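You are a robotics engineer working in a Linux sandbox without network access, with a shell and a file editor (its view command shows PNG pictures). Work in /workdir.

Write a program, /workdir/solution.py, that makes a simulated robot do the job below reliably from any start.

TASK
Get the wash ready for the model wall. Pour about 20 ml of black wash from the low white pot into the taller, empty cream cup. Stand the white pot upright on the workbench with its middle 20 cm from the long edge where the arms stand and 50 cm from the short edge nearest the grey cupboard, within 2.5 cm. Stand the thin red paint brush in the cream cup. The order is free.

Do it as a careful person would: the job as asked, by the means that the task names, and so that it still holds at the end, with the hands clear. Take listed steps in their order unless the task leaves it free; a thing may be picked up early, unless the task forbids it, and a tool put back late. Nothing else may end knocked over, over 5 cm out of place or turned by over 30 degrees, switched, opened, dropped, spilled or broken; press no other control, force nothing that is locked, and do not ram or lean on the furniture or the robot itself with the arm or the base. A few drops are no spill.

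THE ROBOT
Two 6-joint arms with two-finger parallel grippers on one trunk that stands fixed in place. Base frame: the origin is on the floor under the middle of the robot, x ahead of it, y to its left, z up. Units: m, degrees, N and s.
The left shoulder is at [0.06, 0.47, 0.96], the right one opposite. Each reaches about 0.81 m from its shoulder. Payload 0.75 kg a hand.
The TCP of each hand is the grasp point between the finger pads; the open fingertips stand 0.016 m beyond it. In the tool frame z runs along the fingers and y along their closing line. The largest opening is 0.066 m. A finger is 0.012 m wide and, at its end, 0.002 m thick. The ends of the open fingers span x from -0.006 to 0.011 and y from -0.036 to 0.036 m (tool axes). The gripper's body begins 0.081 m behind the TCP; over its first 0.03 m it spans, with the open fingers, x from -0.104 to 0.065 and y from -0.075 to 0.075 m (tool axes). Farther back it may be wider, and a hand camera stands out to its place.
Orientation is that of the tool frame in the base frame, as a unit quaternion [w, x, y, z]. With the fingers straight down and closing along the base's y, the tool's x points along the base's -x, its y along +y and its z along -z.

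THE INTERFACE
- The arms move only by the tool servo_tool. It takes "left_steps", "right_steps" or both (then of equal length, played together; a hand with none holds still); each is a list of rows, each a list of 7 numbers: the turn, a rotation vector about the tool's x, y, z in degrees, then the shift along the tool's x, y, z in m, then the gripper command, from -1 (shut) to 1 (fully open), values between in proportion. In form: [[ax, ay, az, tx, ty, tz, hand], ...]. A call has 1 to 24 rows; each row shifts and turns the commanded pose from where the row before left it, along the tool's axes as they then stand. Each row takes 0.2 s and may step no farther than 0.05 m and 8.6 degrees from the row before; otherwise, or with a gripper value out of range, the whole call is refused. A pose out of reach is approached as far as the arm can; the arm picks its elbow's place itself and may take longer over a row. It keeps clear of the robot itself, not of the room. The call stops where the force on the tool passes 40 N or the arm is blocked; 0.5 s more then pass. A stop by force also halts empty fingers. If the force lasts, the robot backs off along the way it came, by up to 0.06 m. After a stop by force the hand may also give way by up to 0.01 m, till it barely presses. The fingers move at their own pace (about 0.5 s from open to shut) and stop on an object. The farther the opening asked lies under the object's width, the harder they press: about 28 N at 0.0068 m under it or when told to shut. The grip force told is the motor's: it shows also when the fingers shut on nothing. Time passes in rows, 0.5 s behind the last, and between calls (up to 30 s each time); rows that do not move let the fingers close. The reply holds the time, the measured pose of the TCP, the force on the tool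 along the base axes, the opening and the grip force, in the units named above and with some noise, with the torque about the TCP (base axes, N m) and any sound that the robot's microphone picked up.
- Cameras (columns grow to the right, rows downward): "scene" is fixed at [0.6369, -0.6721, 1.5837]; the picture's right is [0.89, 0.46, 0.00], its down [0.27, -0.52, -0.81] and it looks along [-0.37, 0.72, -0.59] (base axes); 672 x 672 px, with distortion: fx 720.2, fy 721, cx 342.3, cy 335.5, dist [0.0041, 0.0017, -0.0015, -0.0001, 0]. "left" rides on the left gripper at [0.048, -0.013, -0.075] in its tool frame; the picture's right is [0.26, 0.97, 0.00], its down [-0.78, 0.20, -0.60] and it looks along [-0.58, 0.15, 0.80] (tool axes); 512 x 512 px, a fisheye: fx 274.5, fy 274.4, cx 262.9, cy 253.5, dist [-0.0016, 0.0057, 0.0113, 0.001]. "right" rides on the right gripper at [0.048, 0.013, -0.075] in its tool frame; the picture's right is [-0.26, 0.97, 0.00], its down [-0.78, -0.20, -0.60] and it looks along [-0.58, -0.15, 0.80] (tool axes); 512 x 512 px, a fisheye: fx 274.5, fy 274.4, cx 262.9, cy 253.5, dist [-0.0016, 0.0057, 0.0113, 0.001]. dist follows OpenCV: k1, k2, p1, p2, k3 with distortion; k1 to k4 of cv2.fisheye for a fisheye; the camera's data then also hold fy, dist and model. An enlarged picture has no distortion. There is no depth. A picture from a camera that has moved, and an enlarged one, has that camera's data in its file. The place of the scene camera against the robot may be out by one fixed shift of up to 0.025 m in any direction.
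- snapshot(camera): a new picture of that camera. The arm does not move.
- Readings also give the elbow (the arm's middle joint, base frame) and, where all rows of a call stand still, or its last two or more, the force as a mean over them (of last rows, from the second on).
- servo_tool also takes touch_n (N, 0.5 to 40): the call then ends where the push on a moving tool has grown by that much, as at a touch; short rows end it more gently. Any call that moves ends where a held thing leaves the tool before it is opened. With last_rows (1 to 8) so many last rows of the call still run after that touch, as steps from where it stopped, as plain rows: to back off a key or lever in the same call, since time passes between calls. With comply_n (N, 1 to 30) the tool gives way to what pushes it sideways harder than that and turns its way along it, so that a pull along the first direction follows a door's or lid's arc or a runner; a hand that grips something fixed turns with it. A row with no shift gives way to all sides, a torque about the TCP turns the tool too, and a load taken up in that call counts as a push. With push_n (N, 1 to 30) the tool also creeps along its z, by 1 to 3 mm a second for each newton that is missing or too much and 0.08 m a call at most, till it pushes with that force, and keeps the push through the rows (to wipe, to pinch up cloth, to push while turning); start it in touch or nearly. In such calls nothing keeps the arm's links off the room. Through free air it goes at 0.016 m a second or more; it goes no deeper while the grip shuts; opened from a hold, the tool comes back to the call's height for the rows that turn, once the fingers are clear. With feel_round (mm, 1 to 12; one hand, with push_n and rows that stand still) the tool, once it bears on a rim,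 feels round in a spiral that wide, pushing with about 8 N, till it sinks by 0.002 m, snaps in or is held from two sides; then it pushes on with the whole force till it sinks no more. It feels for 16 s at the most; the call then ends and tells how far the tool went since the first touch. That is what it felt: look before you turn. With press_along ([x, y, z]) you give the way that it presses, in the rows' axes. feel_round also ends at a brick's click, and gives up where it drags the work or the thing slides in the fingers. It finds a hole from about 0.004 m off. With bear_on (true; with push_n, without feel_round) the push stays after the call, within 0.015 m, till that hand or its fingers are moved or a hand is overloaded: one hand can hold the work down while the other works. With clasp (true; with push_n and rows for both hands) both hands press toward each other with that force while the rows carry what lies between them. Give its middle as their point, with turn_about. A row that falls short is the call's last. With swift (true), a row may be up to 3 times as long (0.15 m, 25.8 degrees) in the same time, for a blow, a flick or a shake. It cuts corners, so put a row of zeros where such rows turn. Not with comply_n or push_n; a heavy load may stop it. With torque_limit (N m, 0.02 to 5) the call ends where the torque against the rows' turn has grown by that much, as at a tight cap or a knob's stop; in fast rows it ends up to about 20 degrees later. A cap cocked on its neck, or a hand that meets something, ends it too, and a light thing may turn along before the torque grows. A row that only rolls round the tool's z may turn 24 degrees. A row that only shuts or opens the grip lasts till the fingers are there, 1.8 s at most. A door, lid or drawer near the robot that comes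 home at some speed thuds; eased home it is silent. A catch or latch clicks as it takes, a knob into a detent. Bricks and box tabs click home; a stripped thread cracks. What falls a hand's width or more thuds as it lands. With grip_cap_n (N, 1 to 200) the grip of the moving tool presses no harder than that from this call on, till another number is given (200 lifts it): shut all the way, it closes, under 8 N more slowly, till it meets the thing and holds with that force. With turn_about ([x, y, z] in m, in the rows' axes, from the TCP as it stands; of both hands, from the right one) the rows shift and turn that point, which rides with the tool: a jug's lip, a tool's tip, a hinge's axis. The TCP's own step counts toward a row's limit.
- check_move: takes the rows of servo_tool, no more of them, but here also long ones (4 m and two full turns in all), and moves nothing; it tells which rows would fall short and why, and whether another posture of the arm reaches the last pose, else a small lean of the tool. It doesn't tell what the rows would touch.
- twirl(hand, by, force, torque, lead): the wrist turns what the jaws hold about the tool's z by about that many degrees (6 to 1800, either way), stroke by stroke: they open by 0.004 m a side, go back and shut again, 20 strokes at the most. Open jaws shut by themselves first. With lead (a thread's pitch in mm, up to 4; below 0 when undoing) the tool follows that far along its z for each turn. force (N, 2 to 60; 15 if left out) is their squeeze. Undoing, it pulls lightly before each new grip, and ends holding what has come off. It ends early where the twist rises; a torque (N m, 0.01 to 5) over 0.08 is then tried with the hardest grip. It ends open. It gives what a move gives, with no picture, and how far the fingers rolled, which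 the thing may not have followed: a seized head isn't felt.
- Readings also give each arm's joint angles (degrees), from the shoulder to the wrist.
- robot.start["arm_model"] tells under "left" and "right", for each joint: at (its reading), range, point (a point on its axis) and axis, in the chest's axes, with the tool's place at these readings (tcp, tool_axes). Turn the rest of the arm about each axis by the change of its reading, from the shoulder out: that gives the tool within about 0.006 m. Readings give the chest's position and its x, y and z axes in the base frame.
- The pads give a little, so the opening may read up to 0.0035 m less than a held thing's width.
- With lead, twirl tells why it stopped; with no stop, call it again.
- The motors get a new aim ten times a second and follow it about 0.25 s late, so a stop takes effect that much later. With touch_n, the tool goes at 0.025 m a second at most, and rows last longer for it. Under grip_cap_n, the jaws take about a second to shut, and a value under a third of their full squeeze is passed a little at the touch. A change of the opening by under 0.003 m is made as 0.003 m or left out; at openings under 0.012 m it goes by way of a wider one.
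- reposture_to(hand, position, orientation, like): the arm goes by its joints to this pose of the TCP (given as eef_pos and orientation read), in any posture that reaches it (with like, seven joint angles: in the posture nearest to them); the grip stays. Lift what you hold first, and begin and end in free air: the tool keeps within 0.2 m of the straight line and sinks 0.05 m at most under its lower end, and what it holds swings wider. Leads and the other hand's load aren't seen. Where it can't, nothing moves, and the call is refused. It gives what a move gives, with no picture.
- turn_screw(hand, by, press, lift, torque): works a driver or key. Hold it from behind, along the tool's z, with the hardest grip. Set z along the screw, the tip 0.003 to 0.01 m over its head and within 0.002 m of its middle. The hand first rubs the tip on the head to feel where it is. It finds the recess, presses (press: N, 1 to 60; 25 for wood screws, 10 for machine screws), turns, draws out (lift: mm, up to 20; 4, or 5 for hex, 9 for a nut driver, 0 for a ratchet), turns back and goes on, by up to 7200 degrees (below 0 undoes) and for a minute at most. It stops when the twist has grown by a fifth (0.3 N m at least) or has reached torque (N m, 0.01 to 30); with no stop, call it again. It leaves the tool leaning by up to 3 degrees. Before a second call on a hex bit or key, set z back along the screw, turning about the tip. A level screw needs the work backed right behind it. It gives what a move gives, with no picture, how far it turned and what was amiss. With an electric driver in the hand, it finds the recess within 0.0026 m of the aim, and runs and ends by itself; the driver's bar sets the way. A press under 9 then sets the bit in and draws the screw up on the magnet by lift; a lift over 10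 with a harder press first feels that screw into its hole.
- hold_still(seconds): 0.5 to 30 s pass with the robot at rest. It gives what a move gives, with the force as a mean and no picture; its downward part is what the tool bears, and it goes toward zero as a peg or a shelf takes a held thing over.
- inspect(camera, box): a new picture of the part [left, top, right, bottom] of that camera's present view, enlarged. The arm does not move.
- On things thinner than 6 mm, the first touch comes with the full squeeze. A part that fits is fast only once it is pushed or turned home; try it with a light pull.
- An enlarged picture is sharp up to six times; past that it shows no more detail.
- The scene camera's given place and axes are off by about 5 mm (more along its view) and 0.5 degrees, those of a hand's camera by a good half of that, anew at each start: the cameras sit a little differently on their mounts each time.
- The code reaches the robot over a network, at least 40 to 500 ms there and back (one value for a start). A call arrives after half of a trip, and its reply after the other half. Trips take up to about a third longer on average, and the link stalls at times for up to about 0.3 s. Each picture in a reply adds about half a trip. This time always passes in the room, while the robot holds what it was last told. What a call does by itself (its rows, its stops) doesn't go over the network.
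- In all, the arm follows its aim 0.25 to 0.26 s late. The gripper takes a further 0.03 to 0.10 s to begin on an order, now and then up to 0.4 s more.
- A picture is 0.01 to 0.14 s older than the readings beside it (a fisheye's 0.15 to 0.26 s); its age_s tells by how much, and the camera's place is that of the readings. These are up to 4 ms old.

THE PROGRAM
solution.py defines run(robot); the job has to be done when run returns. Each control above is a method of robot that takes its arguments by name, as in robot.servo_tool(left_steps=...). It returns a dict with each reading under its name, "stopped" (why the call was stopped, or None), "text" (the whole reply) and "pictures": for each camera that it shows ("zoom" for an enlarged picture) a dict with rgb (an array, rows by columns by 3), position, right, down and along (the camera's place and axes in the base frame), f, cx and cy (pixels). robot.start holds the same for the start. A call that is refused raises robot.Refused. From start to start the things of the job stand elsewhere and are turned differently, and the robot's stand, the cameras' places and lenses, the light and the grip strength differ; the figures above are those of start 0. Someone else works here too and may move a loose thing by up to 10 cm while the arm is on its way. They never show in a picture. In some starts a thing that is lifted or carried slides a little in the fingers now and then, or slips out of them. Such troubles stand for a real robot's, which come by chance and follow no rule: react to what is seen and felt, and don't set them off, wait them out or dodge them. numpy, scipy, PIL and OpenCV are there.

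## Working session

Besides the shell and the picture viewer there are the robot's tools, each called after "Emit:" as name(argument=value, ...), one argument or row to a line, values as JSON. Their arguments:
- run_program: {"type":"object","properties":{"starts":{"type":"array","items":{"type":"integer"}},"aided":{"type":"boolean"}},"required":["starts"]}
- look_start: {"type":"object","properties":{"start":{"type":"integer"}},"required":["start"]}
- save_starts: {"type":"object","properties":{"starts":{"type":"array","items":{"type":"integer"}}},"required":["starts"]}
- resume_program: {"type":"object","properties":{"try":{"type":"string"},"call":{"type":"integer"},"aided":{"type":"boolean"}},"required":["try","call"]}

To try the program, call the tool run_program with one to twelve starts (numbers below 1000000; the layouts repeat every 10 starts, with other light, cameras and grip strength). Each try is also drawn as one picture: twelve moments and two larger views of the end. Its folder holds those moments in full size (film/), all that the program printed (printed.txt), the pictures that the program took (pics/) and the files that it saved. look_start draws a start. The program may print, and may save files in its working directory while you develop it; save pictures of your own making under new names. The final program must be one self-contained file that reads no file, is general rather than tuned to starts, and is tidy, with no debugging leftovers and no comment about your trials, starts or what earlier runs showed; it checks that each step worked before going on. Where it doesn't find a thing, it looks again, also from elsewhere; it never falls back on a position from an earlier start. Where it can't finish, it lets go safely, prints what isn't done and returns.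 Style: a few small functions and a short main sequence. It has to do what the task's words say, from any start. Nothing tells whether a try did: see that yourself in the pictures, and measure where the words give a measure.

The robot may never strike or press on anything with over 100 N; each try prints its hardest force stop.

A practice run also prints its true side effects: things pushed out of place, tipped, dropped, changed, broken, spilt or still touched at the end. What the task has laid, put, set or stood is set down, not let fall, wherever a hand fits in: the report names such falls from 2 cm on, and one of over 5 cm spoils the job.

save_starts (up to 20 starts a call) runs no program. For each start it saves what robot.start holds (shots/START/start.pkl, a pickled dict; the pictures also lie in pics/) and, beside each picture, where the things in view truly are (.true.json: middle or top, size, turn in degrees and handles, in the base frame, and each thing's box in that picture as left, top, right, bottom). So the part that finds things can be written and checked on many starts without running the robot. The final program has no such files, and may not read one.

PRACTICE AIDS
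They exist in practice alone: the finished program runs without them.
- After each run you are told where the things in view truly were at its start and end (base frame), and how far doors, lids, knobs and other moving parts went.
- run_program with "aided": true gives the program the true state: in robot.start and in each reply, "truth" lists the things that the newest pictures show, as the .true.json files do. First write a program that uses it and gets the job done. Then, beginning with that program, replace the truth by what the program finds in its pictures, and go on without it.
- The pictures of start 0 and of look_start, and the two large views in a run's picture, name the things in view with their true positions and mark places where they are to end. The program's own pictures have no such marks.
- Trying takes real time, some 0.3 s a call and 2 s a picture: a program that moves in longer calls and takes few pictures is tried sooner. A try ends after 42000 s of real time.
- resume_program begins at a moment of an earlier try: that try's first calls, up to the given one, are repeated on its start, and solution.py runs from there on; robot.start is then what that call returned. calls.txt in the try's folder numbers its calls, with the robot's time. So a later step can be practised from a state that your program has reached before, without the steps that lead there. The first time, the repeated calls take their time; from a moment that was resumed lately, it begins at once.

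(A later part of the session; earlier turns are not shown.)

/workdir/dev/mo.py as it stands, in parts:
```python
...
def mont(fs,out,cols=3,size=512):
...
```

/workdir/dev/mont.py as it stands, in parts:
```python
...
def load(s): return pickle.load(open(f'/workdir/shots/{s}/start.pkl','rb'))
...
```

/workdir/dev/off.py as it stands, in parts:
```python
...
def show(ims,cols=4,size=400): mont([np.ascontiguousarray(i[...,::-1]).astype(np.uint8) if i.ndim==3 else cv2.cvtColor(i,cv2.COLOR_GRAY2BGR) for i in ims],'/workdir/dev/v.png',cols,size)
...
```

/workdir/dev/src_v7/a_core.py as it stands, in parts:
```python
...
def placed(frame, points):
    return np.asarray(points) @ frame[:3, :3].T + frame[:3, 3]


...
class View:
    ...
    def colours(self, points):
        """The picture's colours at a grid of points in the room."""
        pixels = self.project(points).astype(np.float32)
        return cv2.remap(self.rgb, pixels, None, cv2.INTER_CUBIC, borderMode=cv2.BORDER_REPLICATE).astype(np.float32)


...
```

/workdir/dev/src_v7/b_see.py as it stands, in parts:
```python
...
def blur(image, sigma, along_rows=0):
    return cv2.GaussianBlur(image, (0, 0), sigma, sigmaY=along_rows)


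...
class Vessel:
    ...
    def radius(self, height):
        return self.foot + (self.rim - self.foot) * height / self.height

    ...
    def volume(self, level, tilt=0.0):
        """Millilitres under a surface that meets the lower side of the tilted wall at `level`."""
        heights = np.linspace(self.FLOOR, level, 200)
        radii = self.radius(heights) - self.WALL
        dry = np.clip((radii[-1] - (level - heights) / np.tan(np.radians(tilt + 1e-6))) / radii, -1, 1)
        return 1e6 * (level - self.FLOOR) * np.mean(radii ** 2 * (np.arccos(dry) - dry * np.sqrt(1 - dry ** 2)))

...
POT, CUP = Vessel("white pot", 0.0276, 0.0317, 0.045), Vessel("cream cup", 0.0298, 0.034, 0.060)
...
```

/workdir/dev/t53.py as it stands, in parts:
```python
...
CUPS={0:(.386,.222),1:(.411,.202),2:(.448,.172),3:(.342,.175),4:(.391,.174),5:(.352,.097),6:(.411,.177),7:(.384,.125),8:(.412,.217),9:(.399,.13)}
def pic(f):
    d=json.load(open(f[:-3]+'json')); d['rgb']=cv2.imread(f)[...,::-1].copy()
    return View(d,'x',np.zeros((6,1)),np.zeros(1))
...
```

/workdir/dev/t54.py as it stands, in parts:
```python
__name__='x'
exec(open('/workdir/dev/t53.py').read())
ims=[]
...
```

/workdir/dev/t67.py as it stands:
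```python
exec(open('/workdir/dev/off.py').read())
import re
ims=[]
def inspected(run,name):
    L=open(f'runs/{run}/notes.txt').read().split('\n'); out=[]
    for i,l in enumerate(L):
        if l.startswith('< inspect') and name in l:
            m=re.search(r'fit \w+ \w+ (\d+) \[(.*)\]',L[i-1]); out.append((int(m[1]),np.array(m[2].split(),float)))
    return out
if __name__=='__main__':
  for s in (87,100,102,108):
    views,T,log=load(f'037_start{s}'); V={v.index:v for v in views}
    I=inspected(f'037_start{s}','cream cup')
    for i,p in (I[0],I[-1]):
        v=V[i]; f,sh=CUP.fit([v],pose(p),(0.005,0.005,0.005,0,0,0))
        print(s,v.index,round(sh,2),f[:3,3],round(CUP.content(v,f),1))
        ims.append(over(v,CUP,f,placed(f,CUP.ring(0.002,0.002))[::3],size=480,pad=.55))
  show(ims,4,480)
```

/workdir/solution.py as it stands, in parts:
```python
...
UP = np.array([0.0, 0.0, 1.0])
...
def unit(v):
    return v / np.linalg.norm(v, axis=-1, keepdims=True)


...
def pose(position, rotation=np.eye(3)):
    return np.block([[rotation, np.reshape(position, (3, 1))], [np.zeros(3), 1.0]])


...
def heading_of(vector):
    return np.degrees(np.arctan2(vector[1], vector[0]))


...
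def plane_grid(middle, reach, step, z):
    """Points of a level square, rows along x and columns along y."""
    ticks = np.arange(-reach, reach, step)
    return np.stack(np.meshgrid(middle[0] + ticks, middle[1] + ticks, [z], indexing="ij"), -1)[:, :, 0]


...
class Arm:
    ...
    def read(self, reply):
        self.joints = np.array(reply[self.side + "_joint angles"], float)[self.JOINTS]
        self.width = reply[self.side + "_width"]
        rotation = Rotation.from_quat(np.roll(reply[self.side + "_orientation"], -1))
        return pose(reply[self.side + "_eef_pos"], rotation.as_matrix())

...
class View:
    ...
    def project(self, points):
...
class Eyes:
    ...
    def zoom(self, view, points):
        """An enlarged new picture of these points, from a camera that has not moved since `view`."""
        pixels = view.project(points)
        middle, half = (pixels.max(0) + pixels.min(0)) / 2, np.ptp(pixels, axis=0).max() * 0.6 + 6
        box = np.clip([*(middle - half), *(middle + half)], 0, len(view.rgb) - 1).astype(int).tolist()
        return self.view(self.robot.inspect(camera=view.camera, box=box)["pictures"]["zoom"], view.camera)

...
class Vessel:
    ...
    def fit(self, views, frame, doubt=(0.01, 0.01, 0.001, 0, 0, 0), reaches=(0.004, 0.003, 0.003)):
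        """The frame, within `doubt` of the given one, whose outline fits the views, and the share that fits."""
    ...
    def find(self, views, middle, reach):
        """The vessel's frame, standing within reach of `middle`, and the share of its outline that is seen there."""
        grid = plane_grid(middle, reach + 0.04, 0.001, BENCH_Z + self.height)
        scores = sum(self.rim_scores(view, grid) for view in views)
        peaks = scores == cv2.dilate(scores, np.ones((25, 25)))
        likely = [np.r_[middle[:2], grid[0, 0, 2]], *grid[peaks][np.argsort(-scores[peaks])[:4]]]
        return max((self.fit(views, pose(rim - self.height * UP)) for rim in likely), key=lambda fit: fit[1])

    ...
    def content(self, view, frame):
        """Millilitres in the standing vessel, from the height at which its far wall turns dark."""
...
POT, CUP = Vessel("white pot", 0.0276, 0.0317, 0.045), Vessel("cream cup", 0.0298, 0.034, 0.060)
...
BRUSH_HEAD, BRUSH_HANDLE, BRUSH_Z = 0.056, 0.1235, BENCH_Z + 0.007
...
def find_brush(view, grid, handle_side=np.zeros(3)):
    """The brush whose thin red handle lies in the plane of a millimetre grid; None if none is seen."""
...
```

View /workdir/runs/038_start116/film.png

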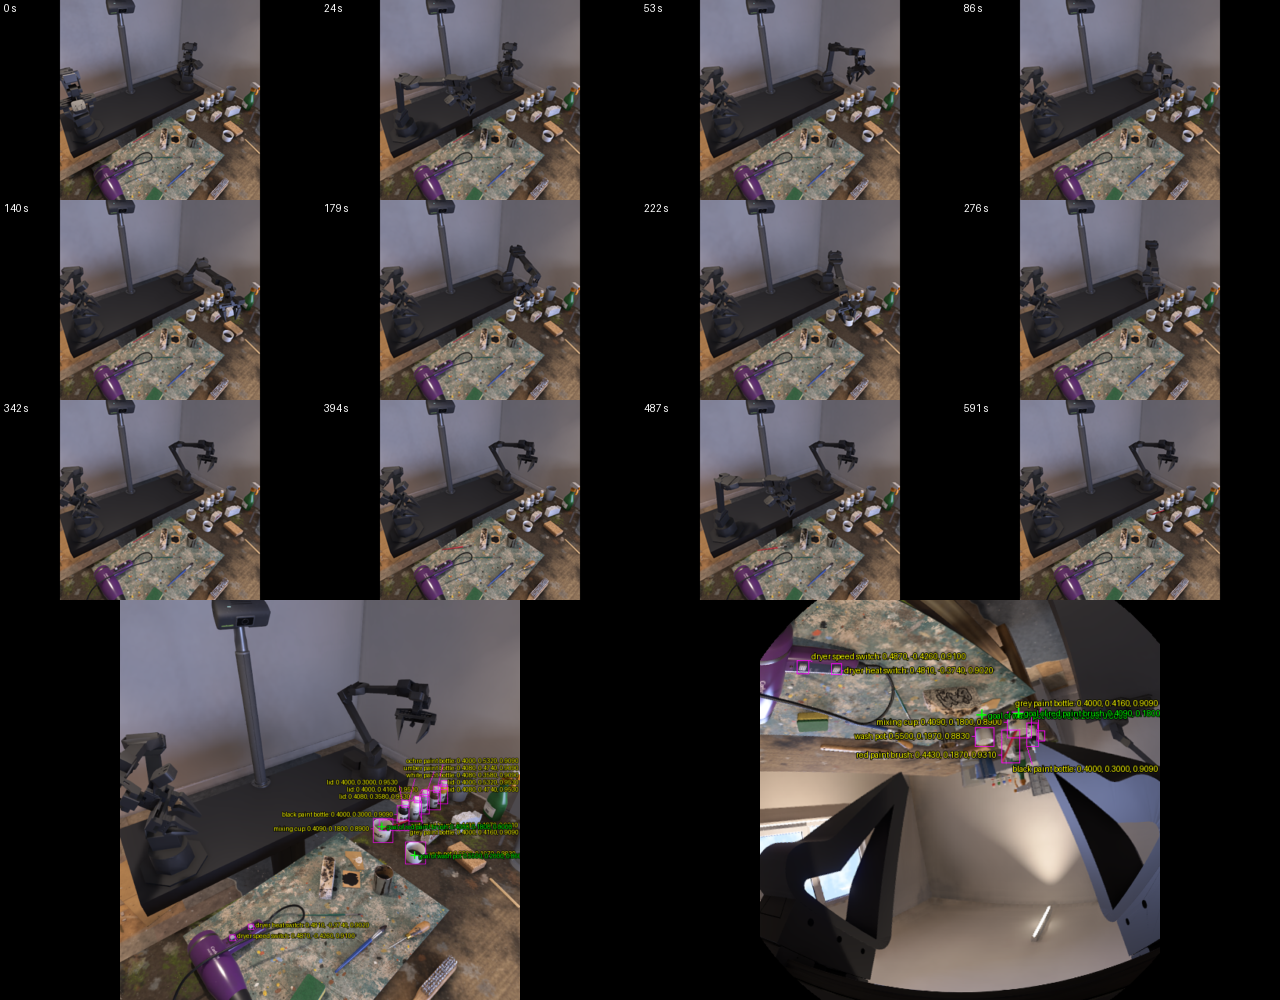

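```bash
cd /workdir; cat dev/t53.py | head -12; cat > dev/t68.py <<'EOF'
__name__='x'
exec(open('/workdir/dev/t53.py').read())
P='/workdir/runs/038_start116/pics/'
for n in ('001','180','204','239'):
    b=find_brush(pic(P+n+'_scene.png'),plane_grid((0.6,0.0),0.5,0.001,BRUSH_Z)); print(116,n,b and (b.tip+.09*b.along).round(3),b and round(heading_of(b.along)))
for f in sorted(glob.glob('/workdir/runs/038_start115/pics/*scene.png')):
    b=find_brush(pic(f),plane_grid((0.6,0.0),0.5,0.001,BRUSH_Z)); print(115,f[-13:],b and (b.tip+.09*b.along).round(3),b and round(heading_of(b.along)))
ims=[]
for s in range(110,120):
    F=sorted(glob.glob(f'/workdir/runs/038_start{s}/pics/*left.png')); c=np.r_[CUPS[s%10],.86]
    z=pic(sorted(glob.glob(f'/workdir/runs/038_start{s}/pics/*zoom.png'))[-1])
    # the zoom is centred on the cup
    ray=z.pose[:3,:3]@np.r_[(np.array(z.rgb.shape[1::-1])/2-z.centre)/z.focal,1]; mid=z.position+ray*(.895-z.position[2])/ray[2]
    fr,sh=max((CUP.fit([z],pose(np.r_[mid[:2],.86]+d*unit(ray)),(0.01,0.01,0.01,0,0,0),(0.01,0.006,0.004,0.003,0.003)) for d in (-.01,0,.01)),key=lambda r:r[1])
    fr,sh=CUP.fit([z],fr,(0.005,0.005,0.005,.1,.1,0),(0.004,0.003,0.002,0.002))
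    print(s,'settled cup reading',round(CUP.content(z,fr),1),'fit',round(sh,2))
    for f in F[-2:]:
        v=pic(f); fr=CUP.find([v],c,.05)[0]; m=v.project(fr[:3,3]+.05*UP); h=115; k=160/h
        im=cv2.warpAffine(v.rgb,np.array([[k,0,(h-m[0])*k],[0,k,(h-m[1])*k]]),(320,320),flags=cv2.INTER_CUBIC)[::-1,::-1]
        im=np.ascontiguousarray((255*(im/255)**.7).astype(np.uint8)); cv2.putText(im,str(s),(5,18),0,.6,(255,255,0),2); ims.append(im)
show(ims,5,320)
EOF
OMP_NUM_THREADS=1 python3 dev/t68.py; cmp solution.py runs/038_start119/solution.py && echo same file
```

```text
exec(open('/workdir/dev/off.py').read())
import json
CUPS={0:(.386,.222),1:(.411,.202),2:(.448,.172),3:(.342,.175),4:(.391,.174),5:(.352,.097),6:(.411,.177),7:(.384,.125),8:(.412,.217),9:(.399,.13)}
def pic(f):
    d=json.load(open(f[:-3]+'json')); d['rgb']=cv2.imread(f)[...,::-1].copy()
    return View(d,'x',np.zeros((6,1)),np.zeros(1))
if __name__=='__main__':
  ims=[]
  for run in sys.argv[1:]:
    F=sorted(glob.glob(f'/workdir/runs/{run}/pics/*.png')); c=np.r_[CUPS[int(run[-1])],.875]
    Z=[f for f in F if 'zoom' in f]; L=[f for f in F if 'left' in f]
    sc=[f for f in F if 'scene' in f and f>Z[-2]][0]
116 001 [ 0.378 -0.191  0.867] -89
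116 180 [ 0.378 -0.191  0.867] -89
116 204 [ 0.427 -0.273  0.867] -117
116 239 [ 0.414 -0.301  0.867] -117
115 000_scene.png [ 0.303 -0.223  0.867] -88
115 001_scene.png [ 0.303 -0.223  0.867] -88
115 092_scene.png [ 0.303 -0.223  0.867] -88
115 185_scene.png [ 0.303 -0.223  0.867] -88
115 210_scene.png [ 0.316 -0.157  0.867] -92
110 settled cup reading 23.1 fit 0.87
111 settled cup reading 22.7 fit 0.9
112 settled cup reading 24.0 fit 0.88
113 settled cup reading 38.5 fit 0.48
114 settled cup reading 23.2 fit 0.92
115 settled cup reading 24.3 fit 0.84
116 settled cup reading 21.8 fit 0.9
117 settled cup reading 23.7 fit 0.47
118 settled cup reading 22.8 fit 0.91
119 settled cup reading 39.7 fit 0.35
same file
```

View /workdir/dev/v.png

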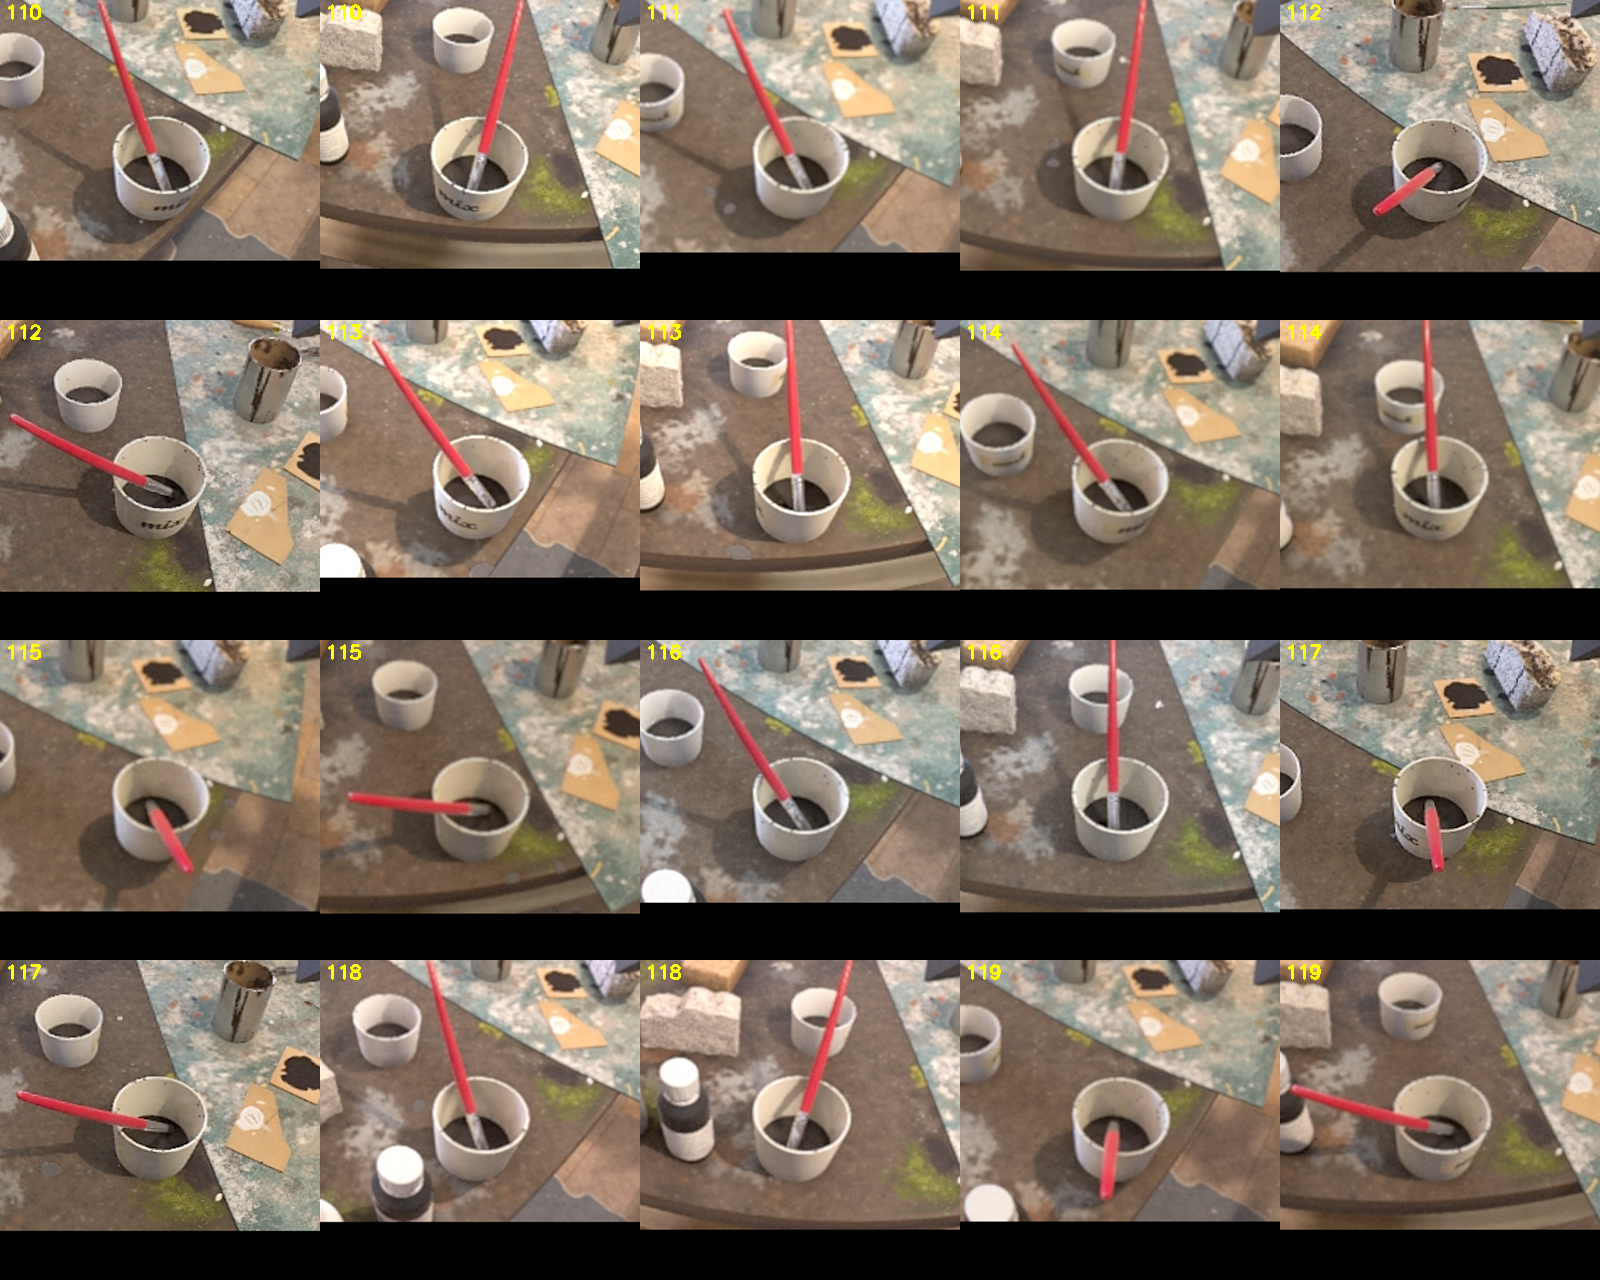

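```bash
cd /workdir; cat > dev/t69.py <<'EOF'
__name__='x'
exec(open('/workdir/dev/t53.py').read())
rng=np.random.default_rng(0)
for s in range(110,120):
    z=pic(sorted(glob.glob(f'/workdir/runs/038_start{s}/pics/*zoom.png'))[-1])
    ray=z.pose[:3,:3]@np.r_[(np.array(z.rgb.shape[1::-1])/2-z.centre)/z.focal,1]; mid=z.position+ray*(.895-z.position[2])/ray[2]
    best=(None,0)
    for k in range(40):
        fr,sh=CUP.fit([z],pose(np.r_[mid[:2],.86]+rng.normal()*.012*unit(ray)+rng.normal(size=3)*.003),(0.01,0.01,0.01,0,0,0),(0.006,0.004,0.003))
        fr,sh=CUP.fit([z],fr,(0.01,0.01,0.01,.1,.1,0),(0.004,0.003,0.002,0.002))
        if sh>best[1]: best=fr,sh
        if sh>.88: break
    fr,sh=CUP.fit([z],best[0],(0.005,0.005,0.005,0,0,0))
    print(s,'settled cup reading',round(CUP.content(z,fr),1),'fit',round(sh,2))
P='/workdir/runs/038_start116/pics/'
mont([cv2.imread(P+n+'.png') for n in ('213_right','217_right','256_right')]+[cv2.imread(P+n+'_scene.png')[400:600,130:330] for n in ('180','204','239')],'/workdir/dev/v2.png',3,420)
EOF
OMP_NUM_THREADS=1 python3 dev/t69.py
```

```text
110 settled cup reading 24.6 fit 0.99
111 settled cup reading 24.4 fit 1.0
112 settled cup reading 35.9 fit 0.5
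113 settled cup reading 42.8 fit 0.45
114 settled cup reading 24.5 fit 1.0
115 settled cup reading 25.4 fit 0.99
116 settled cup reading 23.3 fit 1.0
117 settled cup reading 24.1 fit 0.99
118 settled cup reading 41.5 fit 0.57
119 settled cup reading 25.6 fit 0.98
```

```bash
cd /workdir; cat > dev/t70.py <<'EOF'
__name__='x'
exec(open('/workdir/dev/t53.py').read())
for s in range(110,120):
    zf=sorted(glob.glob(f'/workdir/runs/038_start{s}/pics/*zoom.png'))[-1]; z=pic(zf)
    v=pic([f for f in sorted(glob.glob(f'/workdir/runs/038_start{s}/pics/*left.png')) if f<zf][-1])
    fr=CUP.find([v],np.r_[CUPS[s%10],.86],.06)[0]
    for _ in range(3): fr,sh=CUP.fit([z],fr,(0.01,0.01,0.01,0,0,0),(0.005,0.003,0.003))
    print(s,'settled cup reading',round(CUP.content(z,fr),1),'fit',round(sh,2))
EOF
OMP_NUM_THREADS=1 python3 dev/t70.py; grep -n "#" solution.py | cut -c1-170; grep -n "print(" solution.py
```

```text
110 settled cup reading 27.8 fit 0.71
111 settled cup reading 21.3 fit 0.83
112 settled cup reading 22.0 fit 0.67
113 settled cup reading 23.4 fit 0.58
114 settled cup reading 24.6 fit 0.61
115 settled cup reading 24.5 fit 0.72
116 settled cup reading 25.5 fit 0.98
117 settled cup reading 20.4 fit 0.79
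118 settled cup reading 26.0 fit 0.78
119 settled cup reading 28.6 fit 0.69
24:# ---------------------------------------------------------------- geometry
80:# ---------------------------------------------------------------- arms
86:    # Degrees by which the command has to lead each joint when it runs down, and when it runs up.
88:    # Likely sizes of the reading errors: turn and shift by joint, shift of the arm, shift and turn of the camera.
181:        if reply["stopped"]:  # a stop leaves the commanded pose unknown, so it is set anew
193:                # With the elbow nearly straight, the joints' friction alone can read as a force that stops the arm.
237:            # The joints' friction feels like a touch as they start to run, so the first millimetres go unfelt.
260:# ---------------------------------------------------------------- cameras
316:        time.sleep(0.4)  # pictures are older than the readings, so the arm has to be at rest for a moment
392:# ---------------------------------------------------------------- the bench
441:# ---------------------------------------------------------------- pot and cup
443:CLEAR_EDGE = 4.0  # change of colour in 0.2 mm from which an edge counts in full
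486:        outlines = [self.shape, self.mouth] if any(doubt[3:]) else [self.shape]  # the mouth tells the tilt
538:        # Drops cling above the level and glints lie below it: the edge is the one with the darkest wall under it.
558:# ---------------------------------------------------------------- the brush
560:Brush = namedtuple("Brush", "tip along handle")  # the bristles' tip, the way from there up the handle, the handle's length
575:        for _ in range(3):  # take in the pieces that a finger or a highlight cuts off
586:        # The handle is thicker toward the bristles, and these are dark.
602:# ---------------------------------------------------------------- looking and planning
605:SEEN, SEEN_HELD = 0.7, 0.78  # shares of a vessel's outline that have to fit, standing and in the fingers
606:# Where the hands look over the bench from: x, y, z, heading and pitch.
634:        self.filled = None  # millilitres in the pot when it was first tipped
636:        self.pot_hold = None  # the tool's pose in the pot's frame, while the pot is held
638:        self.brush_pick = None  # the tool's pose when it picked the brush up
643:    lead = arm.lead  # the friction in the folded posture tells nothing about that over the bench
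711:# ---------------------------------------------------------------- handling the pot
713:PotPlan = namedtuple("PotPlan", "pitch take set_down pour")  # the grip's pitch, and the hand's three headings
715:POT_SQUEEZE = 17.0  # newtons; enough to keep the pot from swinging, without pressing hard on its tapered wall
716:OVERTILT = 5.1  # degrees; the wash has to stand over the lip before it runs
879:# ---------------------------------------------------------------- settling the wash
881:ROCK = 14.0  # degrees
882:CUP_SQUEEZE = 10.0  # newtons
941:# ---------------------------------------------------------------- handling the brush
943:BRUSH_GRIP = pose([-0.011, 0.0, 0.112], leaning(0, 90))  # the tool's pose in the brush's frame: tip, and z to the handle
1015:            farther = BRUSH_HANDLE / brush.handle - 1  # the handle's known length tells its distance
1081:# ---------------------------------------------------------------- main sequence
863:    print(f"By their levels, the pot has given {filled - in_pot:.0f} ml and the cup holds {in_cup:.0f} ml.")
1107:            print(f"{step.__name__}: {trouble}")
1120:            print(f"Not done: {words}.")
```

View /workdir/dev/v2.png

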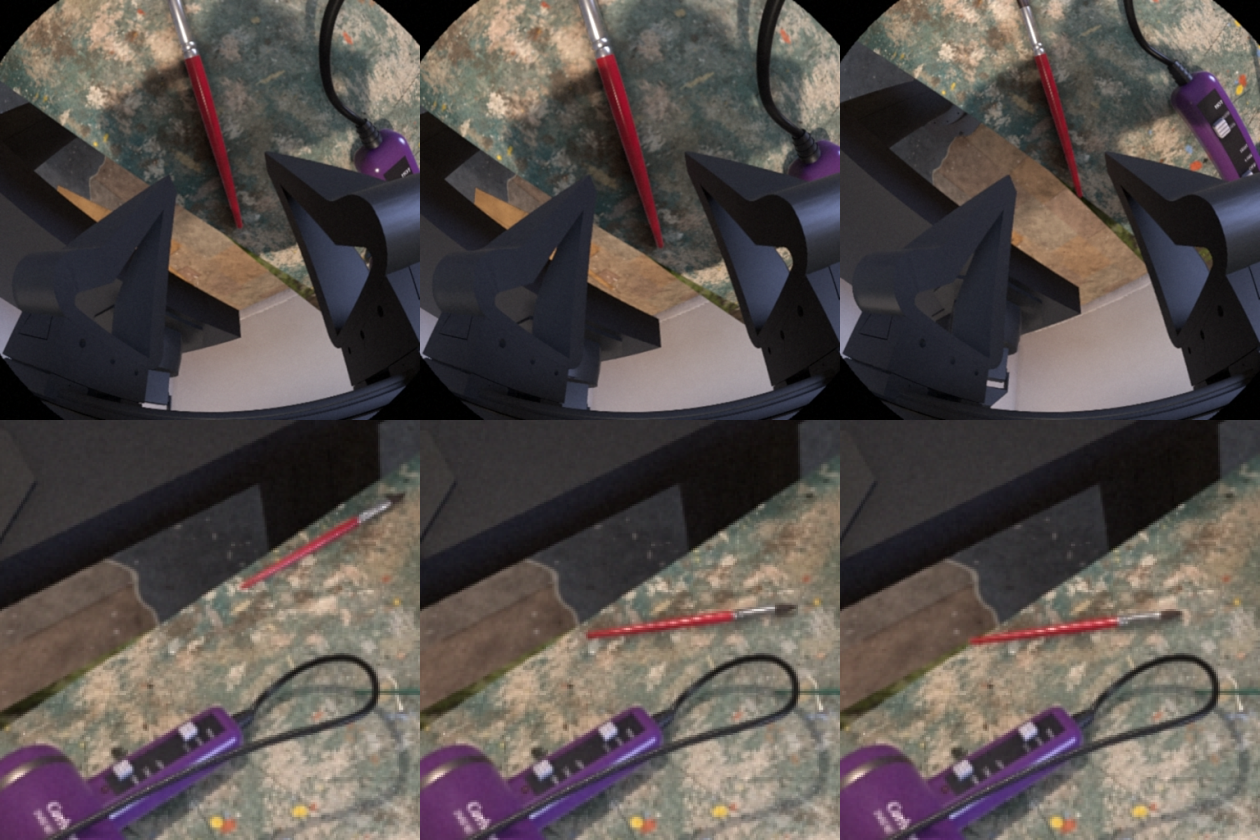

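```bash
cd /workdir; cat > dev/t71.py <<'EOF'
__name__='x'
exec(open('/workdir/dev/t67.py').read())
H=np.arange(-0.002,0.03,0.0001); ims=[]
def strip(ves,v,p):
    f,_=ves.fit([v],pose(p),(0.005,0.005,0.005,0,0,0))
    a=np.radians(heading_of(f[:3,3]-v.position)+np.arange(-55,55,.5))
    P=(ves.radius(H)-ves.WALL)[:,None,None]*np.c_[np.cos(a),np.sin(a),0*a]+H[:,None,None]*UP
    return v.colours(placed(f,P)),f
for s in (77,87,97,100,102,105,107,108):
    views,T,log=load(f'037_start{s}'); V={v.index:v for v in views}; out=[]
    for ves,name in ((CUP,'cream cup'),(POT,'white pot')):
        I=inspected(f'037_start{s}',name)
        for i,p in (I[0],I[-1]):
            im,f=strip(ves,V[i],p); g=np.abs(np.gradient(blur(np.log(im.mean(-1)+12),2,3),axis=0))
            strong=g.max(0)>=np.percentile(g.max(0),70); out.append(round(1000*np.median(H[g.argmax(0)][strong]),1))
    print(s,'mm: cup floor %.1f, cup wash edge %.1f | pot edge before %.1f after %.1f'%tuple(out),
          '| cup ml %.1f, pot gave %.1f'%(CUP.volume(out[1]/1e3)-CUP.volume(out[0]/1e3+1e-7),POT.volume(out[2]/1e3)-POT.volume(out[3]/1e3)))
EOF
OMP_NUM_THREADS=1 python3 dev/t71.py
```

```text
77 mm: cup floor 3.4, cup wash edge 11.4 | pot edge before 18.3 after 9.6 | cup ml 20.1, pot gave 19.6
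87 mm: cup floor 3.4, cup wash edge 11.0 | pot edge before 19.3 after 10.7 | cup ml 19.0, pot gave 19.5
97 mm: cup floor 3.4, cup wash edge 10.0 | pot edge before 20.3 after 12.0 | cup ml 16.5, pot gave 19.0
100 mm: cup floor 3.3, cup wash edge 11.2 | pot edge before 18.9 after 10.1 | cup ml 19.8, pot gave 19.9
102 mm: cup floor 3.2, cup wash edge 9.8 | pot edge before 20.5 after 11.7 | cup ml 16.5, pot gave 20.1
105 mm: cup floor 3.1, cup wash edge 11.3 | pot edge before 18.8 after 10.4 | cup ml 20.5, pot gave 19.0
107 mm: cup floor 3.4, cup wash edge 11.3 | pot edge before 19.8 after 11.2 | cup ml 19.8, pot gave 19.6
108 mm: cup floor 3.3, cup wash edge 11.2 | pot edge before 20.8 after 12.4 | cup ml 19.8, pot gave 19.3
```

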